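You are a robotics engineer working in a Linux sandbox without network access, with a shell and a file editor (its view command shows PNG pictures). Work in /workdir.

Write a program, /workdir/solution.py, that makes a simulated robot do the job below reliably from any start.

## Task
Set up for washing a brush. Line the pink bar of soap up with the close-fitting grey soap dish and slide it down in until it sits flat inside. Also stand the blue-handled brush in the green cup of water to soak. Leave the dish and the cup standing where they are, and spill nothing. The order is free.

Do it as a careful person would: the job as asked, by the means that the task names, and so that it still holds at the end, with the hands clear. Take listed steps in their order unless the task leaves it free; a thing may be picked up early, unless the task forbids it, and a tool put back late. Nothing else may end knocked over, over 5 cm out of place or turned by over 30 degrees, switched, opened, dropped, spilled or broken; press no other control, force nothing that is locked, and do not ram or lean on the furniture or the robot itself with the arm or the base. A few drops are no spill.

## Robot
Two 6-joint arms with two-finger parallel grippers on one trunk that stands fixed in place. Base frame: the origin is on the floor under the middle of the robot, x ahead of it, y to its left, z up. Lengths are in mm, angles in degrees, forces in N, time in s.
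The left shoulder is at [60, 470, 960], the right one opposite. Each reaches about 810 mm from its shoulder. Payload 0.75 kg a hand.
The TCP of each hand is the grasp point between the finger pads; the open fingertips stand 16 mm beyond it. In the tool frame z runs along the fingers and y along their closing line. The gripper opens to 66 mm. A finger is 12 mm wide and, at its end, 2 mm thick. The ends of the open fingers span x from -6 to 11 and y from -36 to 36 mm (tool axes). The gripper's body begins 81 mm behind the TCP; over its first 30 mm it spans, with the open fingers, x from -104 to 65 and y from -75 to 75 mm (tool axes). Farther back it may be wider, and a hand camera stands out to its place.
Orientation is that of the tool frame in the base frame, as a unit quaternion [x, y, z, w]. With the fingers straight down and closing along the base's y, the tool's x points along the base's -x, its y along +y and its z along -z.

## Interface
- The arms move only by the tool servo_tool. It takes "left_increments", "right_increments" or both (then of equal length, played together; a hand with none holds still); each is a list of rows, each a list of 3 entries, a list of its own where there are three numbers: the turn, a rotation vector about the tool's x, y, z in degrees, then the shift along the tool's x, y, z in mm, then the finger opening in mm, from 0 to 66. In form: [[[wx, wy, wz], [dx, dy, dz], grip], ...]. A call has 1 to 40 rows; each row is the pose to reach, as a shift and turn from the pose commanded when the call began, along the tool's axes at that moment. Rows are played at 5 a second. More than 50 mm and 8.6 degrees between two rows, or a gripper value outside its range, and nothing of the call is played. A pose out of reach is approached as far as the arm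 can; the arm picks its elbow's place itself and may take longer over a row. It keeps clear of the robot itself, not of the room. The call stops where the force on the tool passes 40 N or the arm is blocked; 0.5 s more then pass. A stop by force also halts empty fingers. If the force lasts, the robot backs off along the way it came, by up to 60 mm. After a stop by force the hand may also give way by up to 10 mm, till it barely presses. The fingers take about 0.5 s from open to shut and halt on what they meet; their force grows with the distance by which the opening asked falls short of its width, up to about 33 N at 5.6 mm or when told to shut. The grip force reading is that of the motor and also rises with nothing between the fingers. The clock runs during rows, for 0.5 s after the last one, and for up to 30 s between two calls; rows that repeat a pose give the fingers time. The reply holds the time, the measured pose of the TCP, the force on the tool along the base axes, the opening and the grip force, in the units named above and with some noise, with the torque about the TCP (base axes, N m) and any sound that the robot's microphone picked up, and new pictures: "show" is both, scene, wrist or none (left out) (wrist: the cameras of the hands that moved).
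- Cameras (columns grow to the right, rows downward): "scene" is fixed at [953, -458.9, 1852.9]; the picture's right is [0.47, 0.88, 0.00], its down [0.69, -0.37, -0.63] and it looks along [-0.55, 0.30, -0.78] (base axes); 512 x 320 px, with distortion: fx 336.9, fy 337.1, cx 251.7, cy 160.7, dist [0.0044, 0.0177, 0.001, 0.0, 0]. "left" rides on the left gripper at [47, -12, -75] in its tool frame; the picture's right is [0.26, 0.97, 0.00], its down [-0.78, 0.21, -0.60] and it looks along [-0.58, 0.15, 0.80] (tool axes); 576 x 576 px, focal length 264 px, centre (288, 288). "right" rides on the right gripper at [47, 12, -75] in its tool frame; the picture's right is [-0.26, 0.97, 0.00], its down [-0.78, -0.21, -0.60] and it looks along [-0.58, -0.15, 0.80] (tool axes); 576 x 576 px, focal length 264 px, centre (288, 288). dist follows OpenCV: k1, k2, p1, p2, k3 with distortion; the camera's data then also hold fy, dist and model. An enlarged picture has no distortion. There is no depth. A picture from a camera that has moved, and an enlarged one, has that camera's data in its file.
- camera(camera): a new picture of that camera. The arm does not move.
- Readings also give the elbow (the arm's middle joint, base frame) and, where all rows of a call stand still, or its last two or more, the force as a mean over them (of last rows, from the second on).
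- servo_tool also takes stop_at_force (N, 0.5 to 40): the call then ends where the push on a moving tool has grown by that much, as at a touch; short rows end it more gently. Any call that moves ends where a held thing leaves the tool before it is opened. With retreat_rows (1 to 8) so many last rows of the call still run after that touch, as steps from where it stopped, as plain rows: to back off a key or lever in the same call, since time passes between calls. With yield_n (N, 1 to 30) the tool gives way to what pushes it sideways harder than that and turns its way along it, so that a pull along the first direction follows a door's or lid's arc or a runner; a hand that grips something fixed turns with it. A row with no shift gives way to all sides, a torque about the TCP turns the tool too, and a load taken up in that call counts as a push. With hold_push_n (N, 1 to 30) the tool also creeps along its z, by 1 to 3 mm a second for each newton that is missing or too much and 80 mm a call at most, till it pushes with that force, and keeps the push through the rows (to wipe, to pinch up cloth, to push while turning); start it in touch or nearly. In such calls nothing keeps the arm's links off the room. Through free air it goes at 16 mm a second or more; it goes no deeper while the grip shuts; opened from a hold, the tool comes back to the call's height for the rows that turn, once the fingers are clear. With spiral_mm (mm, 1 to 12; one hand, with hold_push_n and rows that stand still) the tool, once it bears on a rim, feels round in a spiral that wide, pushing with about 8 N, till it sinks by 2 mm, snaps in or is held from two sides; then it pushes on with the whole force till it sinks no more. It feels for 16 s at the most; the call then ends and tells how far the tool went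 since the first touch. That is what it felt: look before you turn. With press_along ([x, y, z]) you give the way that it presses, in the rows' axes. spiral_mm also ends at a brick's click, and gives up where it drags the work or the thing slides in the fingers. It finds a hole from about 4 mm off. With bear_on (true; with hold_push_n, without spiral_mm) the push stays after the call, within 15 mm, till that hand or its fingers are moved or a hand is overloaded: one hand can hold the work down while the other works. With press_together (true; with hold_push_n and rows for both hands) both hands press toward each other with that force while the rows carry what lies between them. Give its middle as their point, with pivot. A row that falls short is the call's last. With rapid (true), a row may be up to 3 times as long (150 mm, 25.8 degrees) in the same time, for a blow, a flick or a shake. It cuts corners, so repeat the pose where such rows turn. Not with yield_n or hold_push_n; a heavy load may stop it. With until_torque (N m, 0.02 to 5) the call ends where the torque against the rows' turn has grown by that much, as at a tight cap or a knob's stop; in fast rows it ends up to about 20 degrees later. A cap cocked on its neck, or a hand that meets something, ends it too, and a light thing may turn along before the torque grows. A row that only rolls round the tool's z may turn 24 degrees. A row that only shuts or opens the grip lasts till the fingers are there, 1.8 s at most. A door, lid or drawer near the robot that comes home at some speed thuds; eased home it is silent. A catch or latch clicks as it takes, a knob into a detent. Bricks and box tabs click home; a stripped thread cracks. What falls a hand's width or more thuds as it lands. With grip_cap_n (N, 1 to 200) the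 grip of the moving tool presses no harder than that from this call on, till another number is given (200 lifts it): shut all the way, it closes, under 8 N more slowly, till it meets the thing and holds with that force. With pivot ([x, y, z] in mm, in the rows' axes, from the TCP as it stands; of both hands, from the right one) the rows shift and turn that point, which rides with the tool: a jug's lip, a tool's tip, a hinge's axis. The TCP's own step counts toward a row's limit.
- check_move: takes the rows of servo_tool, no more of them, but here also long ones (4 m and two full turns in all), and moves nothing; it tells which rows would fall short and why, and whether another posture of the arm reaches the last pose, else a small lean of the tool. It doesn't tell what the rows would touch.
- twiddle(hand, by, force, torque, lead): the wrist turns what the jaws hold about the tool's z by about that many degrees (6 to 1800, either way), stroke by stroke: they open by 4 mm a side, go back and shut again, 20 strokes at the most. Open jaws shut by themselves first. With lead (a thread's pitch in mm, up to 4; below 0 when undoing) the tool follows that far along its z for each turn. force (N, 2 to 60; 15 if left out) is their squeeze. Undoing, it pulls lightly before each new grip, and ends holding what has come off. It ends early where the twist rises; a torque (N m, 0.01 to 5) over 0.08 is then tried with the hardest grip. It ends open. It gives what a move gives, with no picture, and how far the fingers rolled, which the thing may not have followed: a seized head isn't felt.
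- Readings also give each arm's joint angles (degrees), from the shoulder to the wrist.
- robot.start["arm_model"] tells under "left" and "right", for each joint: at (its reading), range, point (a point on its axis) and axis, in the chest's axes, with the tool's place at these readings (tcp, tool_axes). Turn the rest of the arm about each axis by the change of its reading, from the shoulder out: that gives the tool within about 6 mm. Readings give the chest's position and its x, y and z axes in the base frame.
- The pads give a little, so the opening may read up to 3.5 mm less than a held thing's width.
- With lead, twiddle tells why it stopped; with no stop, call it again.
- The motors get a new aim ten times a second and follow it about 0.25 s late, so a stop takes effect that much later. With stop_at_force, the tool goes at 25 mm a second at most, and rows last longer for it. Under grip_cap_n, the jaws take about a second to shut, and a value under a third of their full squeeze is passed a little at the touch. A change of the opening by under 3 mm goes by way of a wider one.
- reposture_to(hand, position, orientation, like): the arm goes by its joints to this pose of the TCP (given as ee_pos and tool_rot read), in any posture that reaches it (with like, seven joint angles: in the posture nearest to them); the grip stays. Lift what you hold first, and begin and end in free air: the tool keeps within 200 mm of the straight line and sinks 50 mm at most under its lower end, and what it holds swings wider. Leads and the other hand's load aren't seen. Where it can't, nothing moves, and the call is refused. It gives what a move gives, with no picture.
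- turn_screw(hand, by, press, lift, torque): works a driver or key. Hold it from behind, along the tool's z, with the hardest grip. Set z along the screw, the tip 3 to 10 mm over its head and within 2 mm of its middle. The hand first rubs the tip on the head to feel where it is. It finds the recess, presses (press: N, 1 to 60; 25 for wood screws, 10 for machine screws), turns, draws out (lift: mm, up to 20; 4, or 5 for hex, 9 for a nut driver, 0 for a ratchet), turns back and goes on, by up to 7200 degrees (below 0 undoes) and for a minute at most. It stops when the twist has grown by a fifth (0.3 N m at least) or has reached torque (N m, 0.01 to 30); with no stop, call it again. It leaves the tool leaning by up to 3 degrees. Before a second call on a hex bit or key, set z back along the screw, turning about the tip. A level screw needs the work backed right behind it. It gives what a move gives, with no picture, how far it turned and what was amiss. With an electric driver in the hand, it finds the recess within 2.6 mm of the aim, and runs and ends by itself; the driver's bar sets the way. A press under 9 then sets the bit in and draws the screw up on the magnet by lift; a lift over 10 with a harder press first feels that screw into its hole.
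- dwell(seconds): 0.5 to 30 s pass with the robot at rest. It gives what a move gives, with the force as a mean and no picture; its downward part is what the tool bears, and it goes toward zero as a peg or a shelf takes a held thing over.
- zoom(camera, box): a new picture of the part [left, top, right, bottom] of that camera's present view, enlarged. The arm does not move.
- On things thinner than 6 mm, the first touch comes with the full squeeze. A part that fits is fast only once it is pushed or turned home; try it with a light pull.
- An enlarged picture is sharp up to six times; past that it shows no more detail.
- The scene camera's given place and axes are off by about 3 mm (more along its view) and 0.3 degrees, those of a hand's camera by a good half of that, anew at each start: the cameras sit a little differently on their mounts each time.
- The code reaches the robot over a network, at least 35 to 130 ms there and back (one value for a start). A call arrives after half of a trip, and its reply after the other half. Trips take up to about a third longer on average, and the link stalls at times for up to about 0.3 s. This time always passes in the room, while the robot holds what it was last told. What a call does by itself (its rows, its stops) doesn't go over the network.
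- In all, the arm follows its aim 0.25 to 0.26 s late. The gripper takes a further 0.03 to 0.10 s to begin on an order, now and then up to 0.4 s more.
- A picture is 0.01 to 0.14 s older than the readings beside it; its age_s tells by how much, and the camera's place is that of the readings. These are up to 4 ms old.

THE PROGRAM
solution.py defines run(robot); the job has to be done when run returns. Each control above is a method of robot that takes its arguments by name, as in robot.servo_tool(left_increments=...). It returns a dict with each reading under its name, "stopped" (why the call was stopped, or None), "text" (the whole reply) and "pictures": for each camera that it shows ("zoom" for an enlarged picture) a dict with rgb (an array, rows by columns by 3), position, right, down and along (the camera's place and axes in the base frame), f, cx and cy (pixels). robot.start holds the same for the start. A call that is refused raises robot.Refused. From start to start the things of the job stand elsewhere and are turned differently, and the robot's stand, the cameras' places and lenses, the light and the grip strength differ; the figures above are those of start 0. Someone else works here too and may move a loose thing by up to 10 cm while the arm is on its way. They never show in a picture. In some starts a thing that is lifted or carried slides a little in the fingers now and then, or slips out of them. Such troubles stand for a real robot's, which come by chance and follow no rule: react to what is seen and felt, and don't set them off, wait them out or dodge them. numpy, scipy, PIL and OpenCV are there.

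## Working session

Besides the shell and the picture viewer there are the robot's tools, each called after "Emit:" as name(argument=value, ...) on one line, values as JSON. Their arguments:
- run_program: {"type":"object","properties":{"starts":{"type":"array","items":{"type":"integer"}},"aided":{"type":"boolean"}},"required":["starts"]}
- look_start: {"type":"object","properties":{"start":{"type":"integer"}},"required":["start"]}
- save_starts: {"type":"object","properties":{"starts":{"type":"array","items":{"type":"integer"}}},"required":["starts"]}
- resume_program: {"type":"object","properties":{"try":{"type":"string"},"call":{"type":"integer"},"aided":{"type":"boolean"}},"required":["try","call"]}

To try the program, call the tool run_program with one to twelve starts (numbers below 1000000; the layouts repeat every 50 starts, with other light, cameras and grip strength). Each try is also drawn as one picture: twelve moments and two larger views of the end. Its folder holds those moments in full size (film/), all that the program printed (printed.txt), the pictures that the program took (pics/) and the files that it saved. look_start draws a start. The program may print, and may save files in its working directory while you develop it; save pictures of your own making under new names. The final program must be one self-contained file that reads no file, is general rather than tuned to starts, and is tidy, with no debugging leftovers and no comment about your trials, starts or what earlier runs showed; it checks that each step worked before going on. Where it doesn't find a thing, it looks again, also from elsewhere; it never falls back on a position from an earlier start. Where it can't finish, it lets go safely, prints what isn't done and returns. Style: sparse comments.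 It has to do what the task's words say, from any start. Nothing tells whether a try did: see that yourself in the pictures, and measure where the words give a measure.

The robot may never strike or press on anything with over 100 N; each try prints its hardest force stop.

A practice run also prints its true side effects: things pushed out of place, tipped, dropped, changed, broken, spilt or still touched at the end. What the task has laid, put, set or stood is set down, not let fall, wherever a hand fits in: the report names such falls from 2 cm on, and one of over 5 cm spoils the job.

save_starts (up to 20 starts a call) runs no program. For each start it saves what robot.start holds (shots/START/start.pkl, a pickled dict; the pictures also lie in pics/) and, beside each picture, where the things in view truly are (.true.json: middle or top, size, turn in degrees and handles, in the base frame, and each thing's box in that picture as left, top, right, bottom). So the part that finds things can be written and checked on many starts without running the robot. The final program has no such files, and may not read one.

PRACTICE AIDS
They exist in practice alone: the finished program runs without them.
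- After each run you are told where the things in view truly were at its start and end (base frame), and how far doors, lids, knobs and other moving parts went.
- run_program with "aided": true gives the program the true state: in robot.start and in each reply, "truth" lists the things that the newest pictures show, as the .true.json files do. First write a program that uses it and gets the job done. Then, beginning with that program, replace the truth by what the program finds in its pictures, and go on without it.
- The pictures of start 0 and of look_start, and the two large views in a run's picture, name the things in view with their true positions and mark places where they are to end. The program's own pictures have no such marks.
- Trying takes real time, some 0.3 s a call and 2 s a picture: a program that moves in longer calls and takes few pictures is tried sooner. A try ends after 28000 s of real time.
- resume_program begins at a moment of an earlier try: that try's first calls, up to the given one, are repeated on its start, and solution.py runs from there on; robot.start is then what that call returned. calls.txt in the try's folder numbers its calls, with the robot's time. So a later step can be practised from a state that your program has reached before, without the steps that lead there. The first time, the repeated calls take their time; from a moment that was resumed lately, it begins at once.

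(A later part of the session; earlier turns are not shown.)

```bash
cd /workdir && cat src/e_arm.py; cat src/a_geom.py src/b_view.py src/d_map.py
```

```text
# ---------------------------------------------------------------- arms

UPPER_ARM, FOREARM, HAND = np.array([59.55, 0, 300]), np.array([0, 0, 300.0]), 199.7
JOINT_LIMITS = np.array([[-110, -80, 25, -165, 12, -172], [110, 68, 165, 165, 123, 172]])
PARKED = np.array([0, -19.8, 90.7, 0, 109.1, 0])
OFFSET_RANGE = np.array([0.9, 0.9, 1.2, 3, 3, 3, 7.5, 7.5, 3])  # of the six joints, then of the shoulder's place
RAIL = np.array([*product((-20, 22), np.linspace(-75, 75, 9), (-81, -97, -113)),
                 *product((-20, 22), (-35, 35), [-135])])
BRACKET = np.array([[x, y, z] for y in (-23, 0, 23)
                    for x, z in ((-104, -93), (-83, -101), (-62, -110), (-118, -122), (-30, -120), (-85, -138))])
CAMERA = np.array(list(product((44, 64), (-22, 22), (-73, -92))))
BODY = np.vstack([RAIL, BRACKET, CAMERA])
# The open fingers' edges as the camera sees them, projected on the plane of the tips.
NEAR_FINGER = np.array([[4.4, 46.4], [8.9, 33], [-1.4, 33], [-19.4, 39.1]])
FAR_FINGER = np.array([[4.3, 51.4], [8.9, 33], [-1.4, 33], [-20.7, 46.1]])


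def finger(gap, side):
    sections = (16, 5.2, 2), (4, 7.6, 7), (-9, 10.2, 12.5), (-29, 14.2, 22), (-48, 21, 38), (-78, 20, 40)
    return np.array([[3 + s * half, side * (gap / 2 + t * thick), z]
                     for z, half, thick in sections for s in (-1, 1) for t in (0, 1)])


class Arm:
    """`readings` and `aim` are joint angles as read and commanded; with `offsets` they become the true ones, `q`."""

    def __init__(self, robot, name):
        self.robot, self.name = robot, name
        self.side = 1 if name == "left" else -1
        self.signs = np.array([-1, 1, 1, -1, 1, -1]) if name == "left" else np.ones(6)
        self.offsets, self.displacement, self.drift = np.zeros(6), np.zeros(3), np.zeros((2, 6))
        self.grip, self.load, self.grasp = 66.0, None, None
        self.reach, self.spread = 580.0, np.diag(OFFSET_RANGE) ** 2
        self.read(robot.start)
        self.aim = self.readings - self.lag(self.q).mean(0)
        self.mount = self.calibrate(View(robot.start["pictures"][name]))

    def read(self, reply):
        self.readings = np.array(reply[self.name + "_joint angles"])[[0, 1, 3, 4, 5, 6]] * self.signs
        self.gap = reply[self.name + "_finger_gap"]

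    @property
    def q(self):
        return self.readings + self.offsets

    @property
    def shoulder(self):
        return self.displacement + [60, 470 * self.side, 960]

    @property
    def pose(self):
        return self.frames(self.q)[2]

    def frames(self, q):
        q = np.moveaxis(q, -1, 0)
        elbow = shift(self.shoulder) @ turn("z", q[0]) @ turn("y", q[1]) @ shift(UPPER_ARM)
        wrist = elbow @ turn("y", q[2]) @ shift(FOREARM)
        return elbow, wrist, wrist @ turn("z", q[3]) @ turn("y", q[4]) @ turn("z", q[5]) @ shift(0, 0, HAND)

    def adjust_to(self, true, doubt):
        """A Kalman step: explain the tool's true pose by offsets of the joints and of the shoulder's place."""
        def miss(x):
            return change_between(shift(x[6:]) @ self.frames(self.q + x[:6])[2], true)

        r = miss(np.zeros(9))
        H = np.column_stack([(r - miss(step)) * 100 for step in np.eye(9) / 100])
        spread = self.spread + np.diag(0.1 * OFFSET_RANGE) ** 2
        gain = spread @ H.T @ inv(H @ spread @ H.T + np.diag(doubt) ** 2)
        x, self.spread = gain @ r, spread - gain @ H @ spread
        self.offsets, self.displacement = self.offsets + x[:6], self.displacement + x[6:]

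    def slack(self, q):
        """How far each joint is from its limits."""
        return np.minimum(q - self.offsets - JOINT_LIMITS[0], JOINT_LIMITS[1] + self.offsets - q)

    def bend_to(self, points, link):
        """The first three joint angles that bring the end of `link`, fixed to the forearm, to the points."""
        def pitch(v):
            return np.degrees(np.arctan2(v[..., 0], v[..., 2]))

        p = points - self.shoulder
        out = np.sqrt(np.maximum(p[..., 0] ** 2 + p[..., 1] ** 2 - link[..., 1] ** 2, 1))
        a, b = norm(UPPER_ARM), np.hypot(link[..., 0], link[..., 2])
        bend = np.degrees(np.arccos(np.clip((out ** 2 + p[..., 2] ** 2 - a * a - b * b) / (2 * a * b), -1, 1)))
        elbow = np.maximum(bend + pitch(UPPER_ARM) - pitch(link), 31)
        end = UPPER_ARM + (turn("y", elbow)[..., :3, :3] @ link[..., None])[..., 0]
        return np.stack([heading(p) - np.degrees(np.arctan2(link[..., 1], out)),
                         np.degrees(np.arctan2(out, p[..., 2])) - pitch(end), elbow], -1)

    def solve(self, T):
        """Joint angles for tool poses, and how far the tool has to lean about its pads to reach them."""
        pads, length = T @ shift(0, 0, 10), HAND + 10
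        out, z = pads[..., :3, 3] - self.shoulder, pads[..., :3, 2]
        far = norm(out, axis=-1)
        cos = (far * far + length * length - self.reach ** 2) / (2 * far * length)
        lean = np.maximum(angle(out, z) - np.degrees(np.arccos(np.clip(cos, -1, 1))), 0)
        axis = np.cross(z, out)
        axis *= (lean / (norm(axis, axis=-1) + 1e-9))[..., None]
        lift = np.minimum(lean, 16)[..., None] * 0.4 * UP
        wrist = nudge(pads, np.concatenate([axis, lift], -1)) @ shift(0, 0, -length)
        q = self.bend_to(wrist[..., :3, 3], FOREARM)
        M = turn("y", -q[..., 1] - q[..., 2]) @ turn("z", -q[..., 0]) @ wrist
        rest = np.stack([np.arctan2(M[..., 1, 2], M[..., 0, 2]), np.arccos(np.clip(M[..., 2, 2], -1, 1)),
                         np.arctan2(M[..., 2, 1], -M[..., 2, 0])], -1)
        return np.concatenate([q, np.degrees(rest)], -1), np.where(cos < 1, lean, 90)

    def joints_for(self, T):
        q, lean = self.solve(T)
        if lean > 35 or self.slack(q).min() < 0:
            raise Setback("a pose is out of reach")
        return q

    def miss(self, T):
        """How far the fingers are from where they would be at the pose T."""
        return (self.frames(self.joints_for(T))[2] - self.pose)[:3] @ PADS

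    def path(self, goal, rise=0.0, drop=0.0):
        """Joint angles along a way that rises, runs straight while the wrist turns, and drops to the goal."""
        a, b = self.frames(np.array([self.q, goal]))[2][:, :3, 3]
        t = np.linspace(0, 1, 61)[:, None]
        points = np.vstack([a + rise * UP * t[:-1:3], (a + rise * UP) * (1 - t) + (b + drop * UP) * t,
                            b + drop * UP * (1 - t[3::3])])
        wrist = self.q[3:] + np.r_[np.zeros(20), t[:, 0], np.ones(20)][:, None] * (goal - self.q)[3:]
        link = FOREARM + (turn("z", wrist[:, 0]) @ turn("y", wrist[:, 1]))[:, :3, 2] * HAND
        return np.hstack([self.bend_to(points, link), wrist])

    def lag(self, q):
        """Where friction and weight leave the joints, against their aim, after turning down and up."""
        _, wrist, tool = (norm(T[:2, 3] - self.shoulder[:2]) for T in self.frames(q))
        return self.drift + [[0.15, 0.4 + 0.003 * wrist + 0.0017 * tool, 0.95, 0.27, 0.27, 0.27],
                             [-0.15, 0.2, -0.15, -0.27, -0.27, -0.27]]

    def send(self, aims):
        base = inv(self.frames(self.aim)[2])
        steps = [change_between(np.eye(4), base @ T) for T in self.frames(aims)[2]]
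        rows = [[step[:3].tolist(), step[3:].tolist(), float(self.grip)] for step in steps]
        self.command(self.robot.servo_tool, aims[-1], **{self.name + "_increments": rows}, show="none")

    def command(self, control, aim, **arguments):
        try:
            reply = control(**arguments)
        except self.robot.Refused as refusal:
            raise Setback(f"a move was refused ({refusal})")
        self.read(reply)
        self.aim = aim
        if reply["stopped"]:
            self.drift[:] = 0
            self.aim = self.readings - self.lag(self.q).mean(0)
            if self.q[2] < 56:  # the straighter the elbow, the more the joints' friction reads as a force
                self.reach = max(self.reach - 7, 560)
        if self.load and self.gap < self.load.widths[0]:
            self.load = None
            raise Setback("it slipped out")
        if reply["stopped"]:
            raise Setback(f"the arm stopped ({reply['stopped']})")

    def follow(self, path, step=25.0):
        """Run along joint angles, leading each joint by its lag."""
        aims, at, way = [self.aim], self.q, np.zeros(6, int)
        for q in path:
            moving = np.abs(q - at) > 0.06
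            way = np.where(moving, q > at, way)
            at = np.where(moving, q, at)
            aims.append(np.where(moving, q - self.offsets - self.lag(q)[way, range(6)], aims[-1]))
        aims, moved = np.array(aims), at != self.q
        poses = self.frames(aims)[2]
        strides = np.array([change_between(A, B) for A, B in zip(poses, poses[1:])])
        run = np.r_[0, np.cumsum(np.maximum(norm(strides[:, :3], axis=1) / 6.5, norm(strides[:, 3:], axis=1) / step))]
        marks = np.linspace(0, run[-1], int(run[-1]) + 2)
        last = marks[-1] - marks[-2]
        marks = np.r_[marks[1:-1], run[-1] - last * np.array([0.4, 0.1, 0, 0])]
        rows = np.column_stack([np.interp(marks, run, column) for column in aims.T])
        for part in np.array_split(rows, len(rows) // 25 + 1):
            self.send(part)
        surprise = self.readings - self.aim - self.lag(self.q)[way, range(6)]
        self.drift[way, range(6)] += 0.7 * np.clip(surprise, -0.8, 0.8) * moved

    def settle(self, goal, within, tries):
        for _ in range(tries):
            miss = change_between(self.pose, self.frames(goal)[2])
            if max(norm(miss[:3]), norm(miss[3:])) < within:
                break
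            self.follow(self.path(goal))

    def move(self, T, step=12.0, tries=2):
        """Go straight to the pose T nearby."""
        goal = self.joints_for(T)
        if np.abs(goal - self.q).max() > 60:
            raise Setback("the wrist would have to flip")
        self.follow(self.path(goal), step)
        self.settle(goal, 1.6, tries)

    def set_grip(self, grip):
        self.grip = grip
        self.send(np.tile(self.aim, (5, 1)))

    def reposture(self, aim):
        """Go by the joints, after which the aim is known exactly."""
        T = self.frames(aim)[2]
        self.drift[:] = 0
        self.command(self.robot.reposture_to, aim, hand=self.name, position=(T[:3, 3] - self.displacement).tolist(),
                     orientation=Rotation.from_matrix(T[:3, :3]).as_quat().tolist(),
                     like=np.insert(aim * self.signs, 2, 0).tolist())

    def links(self, q):
        """Points on the axis of the wrist and the forearm."""
        elbow, wrist, tool = self.frames(q)
        forearm = np.linspace(wrist[..., :3, 3], elbow[..., :3, 3], 6, axis=-2)
        return np.concatenate([carry(tool, np.array([[0, 0, -160.0]])), forearm], -2)

    def hide_in(self, view, beyond):
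        """Mark the parts of this arm that lie in front of the point `beyond`."""
        cube = np.array(list(product((-32, 32), repeat=3)))
        links = self.links(self.q)[:, None] + cube
        parts = [carry(self.pose, part) for part in (finger(self.gap, -1), finger(self.gap, 1), RAIL, BRACKET, CAMERA)]
        for part in parts + [np.vstack(links[:2]), np.vstack(links[1:])]:
            if view.depth(part.mean(0)) < view.depth(beyond):
                view.hide(part)

    def picture(self):
        view = View(self.robot.camera(camera=self.name)["pictures"][self.name])
        view.pose = self.pose @ self.mount
        for side in (-1, 1):
            for part in (finger(self.gap, side)[:16], finger(self.gap, side)[12:]):
                view.hide(carry(self.pose, part))
        return view

    def calibrate(self, view):
        """The camera's pose on the hand, from the open fingertips in its picture."""
        view.pose = inv(self.pose) @ view.pose
        view.pose[:3, 3] = 47.1, -12.5 * self.side, -75.9
        points, normals = [], []
        for corners, side in ((NEAR_FINGER, -self.side), (FAR_FINGER, self.side)):
            corners = np.column_stack([corners * [1, side], np.full(4, 15.5)])
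            uv = view.project(corners)
            for k in range(3):
                normal = (uv[k + 1] - uv[k])[::-1] * [1, -1]
                points += list(np.linspace(corners[k], corners[k + 1], 12)[2:-2])
                normals += [normal / norm(normal) * np.sign(normal @ (uv[k] - uv.mean(0)))] * 8
        points, normals = np.array(points), np.array(normals)

        def misses(x):
            return ((view.project(points - x) - edges) * normals).sum(1)

        x = np.zeros(3)
        for reach in (14, 4):
            edges = find_edges(-view.tone[1], view.project(points - x), normals, reach)[0]
            x = robust_fit(misses, np.ones(3), x, scale=reach / 4)[0]
        agreeing = (np.abs(misses(x)) < 1.5).mean()
        return shift(x) @ view.pose if agreeing > 0.7 and norm(x) < 9 else view.pose
"""Lay the bar of soap in its dish and stand the blue brush in the cup of water.

Enlarged scene pictures give a map of the paint marks on the table. Matching a hand's
picture to that map tells where the hand truly is; fitting outlines tells where the things are.
Lengths are in mm, angles in degrees, poses are 4 x 4 matrices in the base frame.
"""
from functools import cached_property
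from itertools import product

import cv2
import numpy as np
from scipy.spatial.transform import Rotation

TABLE = 860.0
UP = np.array([0.0, 0.0, 1.0])
PADS = np.array([3, 0, 10, 1.0])  # where the fingers pinch, in the tool's frame
norm, inv = np.linalg.norm, np.linalg.inv


class Setback(Exception):
    """A step did not work and has to be tried afresh."""


# ---------------------------------------------------------------- geometry

def turn(axis, degrees):
    a = np.radians(degrees)
    i, j = {"x": (1, 2), "y": (2, 0), "z": (0, 1)}[axis]
    T = np.broadcast_to(np.eye(4), np.shape(a) + (4, 4)).copy()
    T[..., i, i] = T[..., j, j] = np.cos(a)
    T[..., j, i], T[..., i, j] = np.sin(a), -np.sin(a)
    return T


def shift(*xyz):
    p = np.asarray(xyz[0] if len(xyz) == 1 else xyz, float)
    T = np.broadcast_to(np.eye(4), p.shape[:-1] + (4, 4)).copy()
    T[..., :3, 3] = p
    return T


def raised(T, height):
    return shift(0, 0, height) @ T


def carry(T, points):
    return points @ np.swapaxes(T[..., :3, :3], -1, -2) + T[..., None, :3, 3]


def nudge(T, change):
    """Turn T about its own origin by change[:3] and shift it by change[3:], in base axes."""
    change = np.asarray(change, float)
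    turned = Rotation.from_rotvec(change[..., :3].reshape(-1, 3), degrees=True).as_matrix()
    out = shift(T[..., :3, 3] + change[..., 3:])
    out[..., :3, :3] = turned.reshape(change.shape[:-1] + (3, 3)) @ T[..., :3, :3]
    return out


def change_between(A, B):
    turned = Rotation.from_matrix(B[:3, :3] @ A[:3, :3].T).as_rotvec(degrees=True)
    return np.r_[turned, B[:3, 3] - A[:3, 3]]


def angle(a, b):
    cos = (a * b).sum(-1) / (norm(a, axis=-1) * norm(b, axis=-1))
    return np.degrees(np.arccos(np.clip(cos, -1, 1)))


def heading(v):
    return np.degrees(np.arctan2(v[..., 1], v[..., 0]))


def rounded_box(a, b, radius, z):
    t = (np.arange(48) + 0.5) * np.pi / 24
    return np.column_stack([(a - radius) * np.sign(np.cos(t)) + radius * np.cos(t),
                            (b - radius) * np.sign(np.sin(t)) + radius * np.sin(t), 0 * t + z])


def robust_fit(misses, leeway, start=None, scale=1.5):
    """Parameters, zero give or take `leeway`, that make the misses small, and how sure they are."""
    y = np.zeros(len(leeway)) if start is None else start / np.maximum(leeway, 1e-9)
    for _ in range(5):
        x = y * leeway
        r = misses(x)
        J = np.column_stack([(misses(x + step) - r) * 100 * give if give else 0 * r
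                             for step, give in zip(np.eye(len(x)) / 100, leeway)])
        weighted = J.T / (1 + (r / scale) ** 2)
        spread = inv(weighted @ J + np.eye(len(x)))
        y = spread @ weighted @ (J @ y - r)
    return y * leeway, np.sqrt(np.diag(spread)) * leeway


# ---------------------------------------------------------------- pictures

def blur(image, sigma):
    return cv2.GaussianBlur(image, (0, 0), sigma)


def sample(image, uv):
    uv = np.clip(uv, -10, 1e4).astype(np.float32)
    if uv.ndim == 2:
        return sample(image, uv[None])[0]
    return cv2.remap(image, uv[..., 0], uv[..., 1], cv2.INTER_LINEAR, borderValue=0)


def morph(mask, operation, size):
    disc = cv2.getStructuringElement(cv2.MORPH_ELLIPSE, (size, size))
    return cv2.morphologyEx(mask.astype(np.uint8), operation, disc)


def peak_offset(before, at, after):
    return np.clip(0.5 * (before - after) / np.minimum(before - 2 * at + after, -1e-9), -1, 1)


class View:
    """A picture with its camera's pose; `hidden` marks the pixels that the hand covers."""

    def __init__(self, picture):
        self.rgb = picture["rgb"].astype(np.float32)
        self.pose = shift(picture["position"])
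        axes = np.column_stack([picture["right"], picture["down"], picture["along"]])
        self.pose[:3, :3] = Rotation.from_matrix(axes).as_matrix()
        self.focal = np.array([picture["f"], picture.get("fy", picture["f"])])
        self.centre = np.array([picture["cx"], picture["cy"]]) - 0.5
        self.dist = picture.get("dist")
        self.size = np.array(self.rgb.shape[1::-1])
        self.hidden = np.zeros(self.rgb.shape[:2], np.uint8)

    def project(self, points):
        d = (points - self.pose[:3, 3]) @ self.pose[:3, :3]
        x, y = np.moveaxis(d[..., :2] / np.maximum(d[..., 2:], 1.0), -1, 0)
        if self.dist is not None:
            k1, k2, p1, p2, k3 = self.dist
            r = np.minimum(x * x + y * y, 2)
            gain = 1 + r * (k1 + r * (k2 + r * k3))
            x, y = (x * gain + 2 * p1 * x * y + p2 * (r + 2 * x * x),
                    y * gain + 2 * p2 * x * y + p1 * (r + 2 * y * y))
        return np.stack([x, y], -1) * self.focal + self.centre

    def on_plane(self, uv, z):
        n = (np.asarray(uv, float) - self.centre) / self.focal
        if self.dist is not None:
            n = cv2.undistortPoints(n.reshape(-1, 1, 2), np.eye(3), np.array(self.dist, float)).reshape(n.shape)
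        d = np.concatenate([n, np.ones_like(n[..., :1])], -1) @ self.pose[:3, :3].T
        return self.pose[:3, 3] + d * (z - self.pose[2, 3]) / np.minimum(d[..., 2:], -1e-3)

    def depth(self, points):
        return (points - self.pose[:3, 3]) @ self.pose[:3, 2]

    def mm_per_pixel(self, points):
        return np.maximum(self.depth(points), 1.0) / self.focal[0]

    def shows(self, uv):
        inside = ((uv > 2) & (uv < self.size - 3)).all(-1)
        return inside & (sample(self.hidden, uv) == 0)

    def fill(self, points):
        mask = np.zeros_like(self.hidden)
        hull = cv2.convexHull(np.clip(self.project(points), -3000, 3000).round().astype(np.int32))
        return cv2.fillConvexPoly(mask, hull, 1)

    def hide(self, points):
        self.hidden |= morph(self.fill(points), cv2.MORPH_DILATE, 7)

    @cached_property
    def tone(self):
        """Red, green and blue as shares of the white table's."""
        pixels = self.rgb.reshape(-1, 3)[::7]
        level = pixels.min(1)
        white = np.median(pixels[level >= 0.8 * np.percentile(level, 97)], 0)
        return cv2.split((blur(self.rgb, 0.8) + 2) / (white + 2))

    def tone_at(self, uv):
        return [sample(channel, uv) for channel in self.tone]

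    @cached_property
    def table(self):
        """The pixels within the table's outline."""
        bright = morph(np.minimum.reduce(self.tone) > 0.7, cv2.MORPH_OPEN, 5)
        count, labels, stats, _ = cv2.connectedComponentsWithStats(bright)
        mask = np.zeros_like(bright)
        if count > 1:
            areas = np.r_[0, stats[1:, cv2.CC_STAT_AREA]]
            points = cv2.findNonZero((areas > 0.1 * areas.max())[labels].astype(np.uint8))
            cv2.fillConvexPoly(mask, cv2.convexHull(points), 1)
        return mask


# ---------------------------------------------------------------- the table as a map

def specks(view, grid):
    """The fine marks on the bare table as seen from straight above, and where they are valid."""
    solid = morph(np.minimum.reduce(view.tone) < 0.55, cv2.MORPH_OPEN, 5)
    solid |= morph(Soap.colour(*view.tone), cv2.MORPH_OPEN, 21)
    solid = morph(solid, cv2.MORPH_CLOSE, 15) | view.hidden | (1 - view.table)
    uv = view.project(grid)
    du, dv = np.gradient(uv, axis=0), np.gradient(uv, axis=1)
    area = np.abs(du[..., 0] * dv[..., 1] - du[..., 1] * dv[..., 0])
    sharp = area > 0.4 * np.maximum(norm(du, axis=-1), norm(dv, axis=-1))
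    valid = (sharp & (sample(1 - morph(solid, cv2.MORPH_DILATE, 9), uv) > 0)).astype(np.float32)
    image = sample(np.log(blur(view.rgb, 0.6) + 8), uv) * valid[..., None]
    fine, wide = (blur(image, sigma) / (blur(valid, sigma)[..., None] + 1e-4) for sigma in (1, 5))
    marks = (fine - wide) * valid[..., None]
    return np.tanh((2 * marks - marks.mean(2, keepdims=True)) / 0.06), valid


class TableMap:
    """The table's marks at 1 mm a pixel."""
    CORNER, SIZE, WINDOW = np.array([130, -720]), np.array([800, 1440]), 560
    LEEWAY = np.array([4, 4, 4, 10, 10, 8.0])

    def __init__(self):
        cells = np.moveaxis(np.indices(self.SIZE), 0, -1) + self.CORNER
        self.grid = np.dstack([cells, np.full(self.SIZE, TABLE)])
        self.total = np.zeros(self.grid.shape, np.float32)
        self.weight = np.zeros(self.SIZE, np.float32)

    def window(self, middle):
        i, j = np.clip(middle[:2] - self.CORNER - self.WINDOW / 2, 0, self.SIZE - self.WINDOW).astype(int)
        return np.s_[i:i + self.WINDOW, j:j + self.WINDOW]

    def add(self, view):
        window = self.window(view.on_plane(view.size / 2, TABLE))
        marks, valid = specks(view, self.grid[window])
        weight = valid * blur(valid, 3) ** 4
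        self.total[window] += marks * weight[..., None]
        self.weight[window] += weight

    def room(self, points):
        """How far the points lie inside the bare part of the table."""
        depth = cv2.distanceTransform(morph(self.weight > 0, cv2.MORPH_CLOSE, 11), cv2.DIST_L2, 3)
        return sample(depth, (points[..., :2] - self.CORNER)[..., ::-1])

    def matches(self, view, window, search, half, least):
        """Pixels of the view, the map's points that look like them, and the likeness."""
        grid = self.grid[window]
        marks, valid = specks(view, grid)
        valid = morph(valid, cv2.MORPH_ERODE, 7)
        corners = cv2.cornerMinEigenVal(marks.mean(2) + (marks[..., 0] - marks[..., 2]) / 2, 9, 3) * valid
        peaks = np.argwhere((corners == cv2.dilate(corners, np.ones((17, 17)))) & (corners > 2e-3))
        pad, side = search + half, 2 * half + 1
        border = (pad, pad), (pad, pad), (0, 0)
        marks = np.pad(marks * valid[..., None], border)
        known = np.pad(self.total[window] / (self.weight[window][..., None] + 1e-6), border)
        energy = cv2.boxFilter((known * known).sum(2), -1, (side, side), normalize=False)[half:, half:]
        found = []
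        for i, j in peaks[np.argsort(-corners[tuple(peaks.T)])][:120]:
            patch = marks[i + search:i + search + side, j + search:j + search + side]
            score = cv2.matchTemplate(known[i:i + 2 * pad + 1, j:j + 2 * pad + 1], patch, cv2.TM_CCORR)
            score /= np.sqrt((energy[i:i + 2 * search + 1, j:j + 2 * search + 1] + 2) * (patch * patch).sum())
            u, v = np.unravel_index(score.argmax(), score.shape)
            if score[u, v] > least and min(u, v) > 0 and max(u, v) < 2 * search:
                moved = [u + peak_offset(*score[u - 1:u + 2, v]), v + peak_offset(*score[u, v - 1:v + 2])]
                found.append([*view.project(grid[i, j]), *(grid[i, j, :2] + moved - search), score[u, v]])
        found = np.reshape(found, (-1, 5))
        return found[:, :2], found[:, 2:4], found[:, 4]

    def locate(self, view, tool, mount):
        """The tool's true pose and its doubt, from the picture of its camera; None if that doesn't tell."""
        ahead = view.on_plane(view.size * [0.5, 0.3], TABLE) - view.pose[:3, 3]
        window = self.window(view.pose[:3, 3] + ahead * min(1, 250 / norm(ahead[:2])))

        def misses(x):
            view.pose = nudge(tool, x) @ mount
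            return (view.on_plane(pixels, TABLE)[:, :2] - points).ravel() * 2

        pixels, points, likeness = self.matches(view, window, 50, 20, 0.3)
        if len(pixels) < 4:
            return None
        r = misses(np.zeros(6)).reshape(-1, 2) / 3
        J = np.stack([misses(step).reshape(-1, 2) / 3 - r for step in np.eye(6)], -1) * self.LEEWAY
        trios = np.random.default_rng(0).integers(len(r), size=(1500, 3))
        A, b = J[trios].reshape(-1, 6, 6), r[trios].reshape(-1, 6, 1)
        At = np.swapaxes(A, 1, 2)
        y = -np.linalg.solve(At @ A + np.eye(6), At @ b)[..., 0]
        left = norm(r + np.einsum("nij,kj->kni", J, y), axis=-1)
        best = (np.exp(-(left / 2.3) ** 2) @ likeness - 0.05 * (y * y).sum(1)).argmax()
        pixels, points = pixels[left[best] < 3.3], points[left[best] < 3.3]
        x = robust_fit(misses, self.LEEWAY, y[best] * self.LEEWAY, scale=4)[0]
        for search, half in ((6, 12), (3, 9)):
            view.pose = nudge(tool, x) @ mount
            pixels, points, _ = self.matches(view, window, search, half, 0.55)
            if len(pixels) < 6:
                return None
            x, doubt = robust_fit(misses, self.LEEWAY, x)
        agreeing = (norm(misses(x).reshape(-1, 2), axis=1) < 2).sum()
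        if agreeing < 8 or doubt[3:].max() > 2:
            return None
        return nudge(tool, x), doubt * agreeing / (agreeing - 6)
```

```bash
cd /workdir && cp -r src dev/src_v12 && ls dev && cat dev/wrap.py | head -120 && cat build.sh
```

```text
base0.py
coll_start1.pkl
coll_start6.pkl
collect.py
collect2.py
cupseq.py
data.py
dishmove.py
dm.pkl
drop.py
e1.py
e2.py
e3.py
ed.py
ends.py
endviews.pkl
errs.pkl
far.py
fin.py
final_v8.py
fit0.py
herr.pkl
herr.py
kin.py
loads
loads.py
loc1.py
loc2.py
loc3.py
loc4.py
loc5.py
locs
mc.py
mc2.py
mc3.py
mc4.py
mc5.py
mkdrop.sh
mkpart.py
mkresume.py
one.py
perc.py
prog.py
prop.py
r1.py
r2.py
r3.py
r4.py
r5.py
reg.py
replay.py
rl.py
rollh.py
s_b.py
s_c.py
s_d.py
s_dish.py
s_e.py
s_m.py
s_soap.py
s_soap2.py
shape.py
shape2.py
show.sh
slips.py
src_v1
src_v10
src_v11
src_v12
src_v2
src_v3
src_v4
src_v5
src_v6
src_v7
src_v8
src_v9
t1.py
t2.py
t3.py
t4.py
t4_after.txt
t4_before.txt
t5.py
tilt.py
tips.py
u1.py
u2.py
u3.py
u4.py
u5.py
u6.py
u7.py
u8.py
v1.py
v2.py
v3.py
v4.py
v5.py
v6.py
views10.pkl
w1.py
w2.py
w3.py
w4.py
wrap.py


# ================= DEV ONLY
import pickle, time, traceback
np.set_printoptions(precision=1, suppress=True, linewidth=200, floatmode='fixed')
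class Spy:
    def __init__(s, robot):
        s._r = robot; s.start = robot.start; s.Refused = robot.Refused; s.log = [('start', {}, s.pack(robot.start))]
    def pack(s, r):
        r = dict(r)
        r['pictures'] = {k: dict(p, rgb=cv2.imencode('.png', p['rgb'])[1]) for k, p in r.get('pictures', {}).items()}
        return r
    def __getattr__(s, name):
        def f(**k):
            try: r = getattr(s._r, name)(**k)
            except s.Refused as e:
                s.log.append((name, k, str(e))); raise
            if not type(s._r).__name__ == 'Fake': s.log.append((name, k, s.pack(r)))
            N[0] += 1
            if r.get('stopped'): print('   STOPPED', N[0], r['stopped'])
            LAST.update({a: b for a, b in r.items() if a != 'pictures'})
            return r
        return f
N = [0]; LAST = {}; QUIET = [0]; HOOK = []
def pose_s(T):
    return f"{T[:3,3]} yaw {heading(T[:3,0]):.1f} pitch {np.degrees(np.arcsin(np.clip(-T[2,0],-1,1))):.1f} roll {np.degrees(np.arcsin(np.clip(T[2,1],-1,1))):.1f}"
def patch(cls, name, after):
    orig = getattr(cls, name)
    def f(s, *a, **k):
        t0 = time.time(); r = orig(s, *a, **k); after(s, r, time.time() - t0, *a, **k); return r
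    setattr(cls, name, f)
_det = Thing.detect
def det(s, view):
    QUIET[0] += 1
    try: r = _det(s, view)
    finally: QUIET[0] -= 1
    if r: print(f'   #{N[0]} detect {s.name}', [(round(float(m), 2), T[:2, 3].round().tolist(), round(heading(T[:3, 0]))) for m, T in r])
    for h in HOOK: h('detect', s, [view], [T for m, T in r])
    return r
Thing.detect = det
def a_fit(s, r, dt, views, guess, *a, **k):
    if QUIET[0] or (len(a) > 1 and a[1] == 3) or (r[1] == 0 and len(a) and a[0][2] == 18): return
    print(f'   #{N[0]} fit {s.name} v{len(views)} sup {r[1]:.2f} vis {r[2]:.2f} {pose_s(r[0])} d {change_between(np.eye(4), inv(guess) @ r[0])}')
    for h in HOOK: h('fit', s, views, [r[0]])
patch(Thing, 'fit', a_fit)
patch(Job, 'hand_view', lambda s, r, dt, arm: print(f'   #{N[0]} hand {arm.name} located {r[1]} off {arm.offsets} {arm.displacement} at {arm.pose[:3,3]} {dt:.1f}s'))
def a_follow(s, r, dt, path, *a, **k):
    print(f'   #{N[0]} t{LAST["clock"]} follow {s.name} miss {change_between(s.frames(path[-1])[2], s.pose)} lag {np.array2string(s.readings - s.aim, precision=2)} q {s.q} F {norm(LAST[s.name + "_wrist_force"]):.0f} gap {s.gap}')
patch(Arm, 'follow', a_follow)
patch(Arm, 'set_grip', lambda s, r, dt, g: print(f'   #{N[0]} grip {s.name} {g} gap {s.gap} force {LAST[s.name + "_finger_force"]}'))
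patch(Job, 'choose_grasp', lambda s, r, dt, th: print(f'#{N[0]} GRASP {th.name} {r[0].name} tilt {np.degrees(np.arcsin(-r[1][2,0])):.0f} x {(r[1] @ [3,0,16,1])[0]:.0f} at {pose_s(th.pose)} {dt:.1f}s'))
patch(Job, 'choose_rest', lambda s, r, dt, *a, **k: print(f'#{N[0]} REST {pose_s(r[0])} cost {r[1]:.1f} {dt:.1f}s'))
patch(Job, 'pick', lambda s, r, dt, th: print(f'#{N[0]} PICKED {th.name} gap {r.gap}'))
patch(Job, 'look_at_load', lambda s, r, dt, arm: print(f'   #{N[0]} inhand {pose_s(turn("y",180) @ inv(arm.grasp))}'))
patch(Job, 'release', lambda s, r, dt, *a: print(f'#{N[0]} RELEASED'))
patch(Job, 'find_in_holder', lambda s, r, dt, th, *v: r and print(f'#{N[0]} HOME? {th.name} {th.is_home()}', pose_s(inv(th.holder.pose) @ th.pose)))
patch(Soap, 'with_roll', lambda s, r, dt, v, T: print(f'   #{N[0]} stamp', 'none' if r is T else f'{np.degrees(np.arcsin(r[2,1])):.1f}', truth_s()))
def truth_s():
    t = [x for x in LAST.get('truth', []) if x['name'] == 'brush soap']
    return f"(true tilt {t[0]['tilt']} {t[0]['centre']})" if t else ''
patch(Job, 'tip_flat', lambda s, r, dt, *a: print(f'#{N[0]} TIPPED', truth_s()))
patch(Job, 'rake', lambda s, r, dt, *a: print(f'#{N[0]} RAKED', truth_s()))
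def a_load(s, r, dt, arm):
    t = {x['name']: x for x in LAST.get('truth', [])}
    if arm.load is s.brush and 'blue flat brush' in t and 'mixing cup' in t:
        b, c = t['blue flat brush'], t['mixing cup']
        print(f'#{N[0]} TRUE brush-cup', np.subtract(b['centre'], c['centre']), 'tilt', b.get('tilt'), 'est', (s.brush.pose @ [20, 0, 0, 1])[:3] - s.cup.pose[:3, 3] - 50 * UP, 'pitch', round(float(np.degrees(np.arcsin(-s.brush.pose[2, 0])))), 'cup', c['centre'], s.cup.pose[:2, 3], t.get('blue flat brush bristles'))
patch(Job, 'look_at_load', a_load)
_run = run
def run(robot):
    import io, contextlib
    spy = Spy(robot); t0 = time.process_time(); out = io.StringIO(); real = type(robot).__name__ != 'Fake'
    try:
        with contextlib.redirect_stdout(out):
            try: _run(spy)
            except Exception: print(traceback.format_exc())
    finally:
        text = out.getvalue()
        if real:
            pickle.dump(spy.log, open('log.pkl', 'wb')); open('dev.txt', 'w').write(text)
            print('\n'.join(l[:110] for l in text.splitlines() if l[:1] not in ' #W')[-500:])
            print('cpu', round(time.process_time() - t0), 'calls', N[0])
        else: print(text)
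#!/bin/sh
cd /workdir
cat src/*.py > dev/prog.py
if [ "$1" = final ]; then cp dev/prog.py solution.py; else cat dev/prog.py dev/wrap.py > solution.py; fi
```

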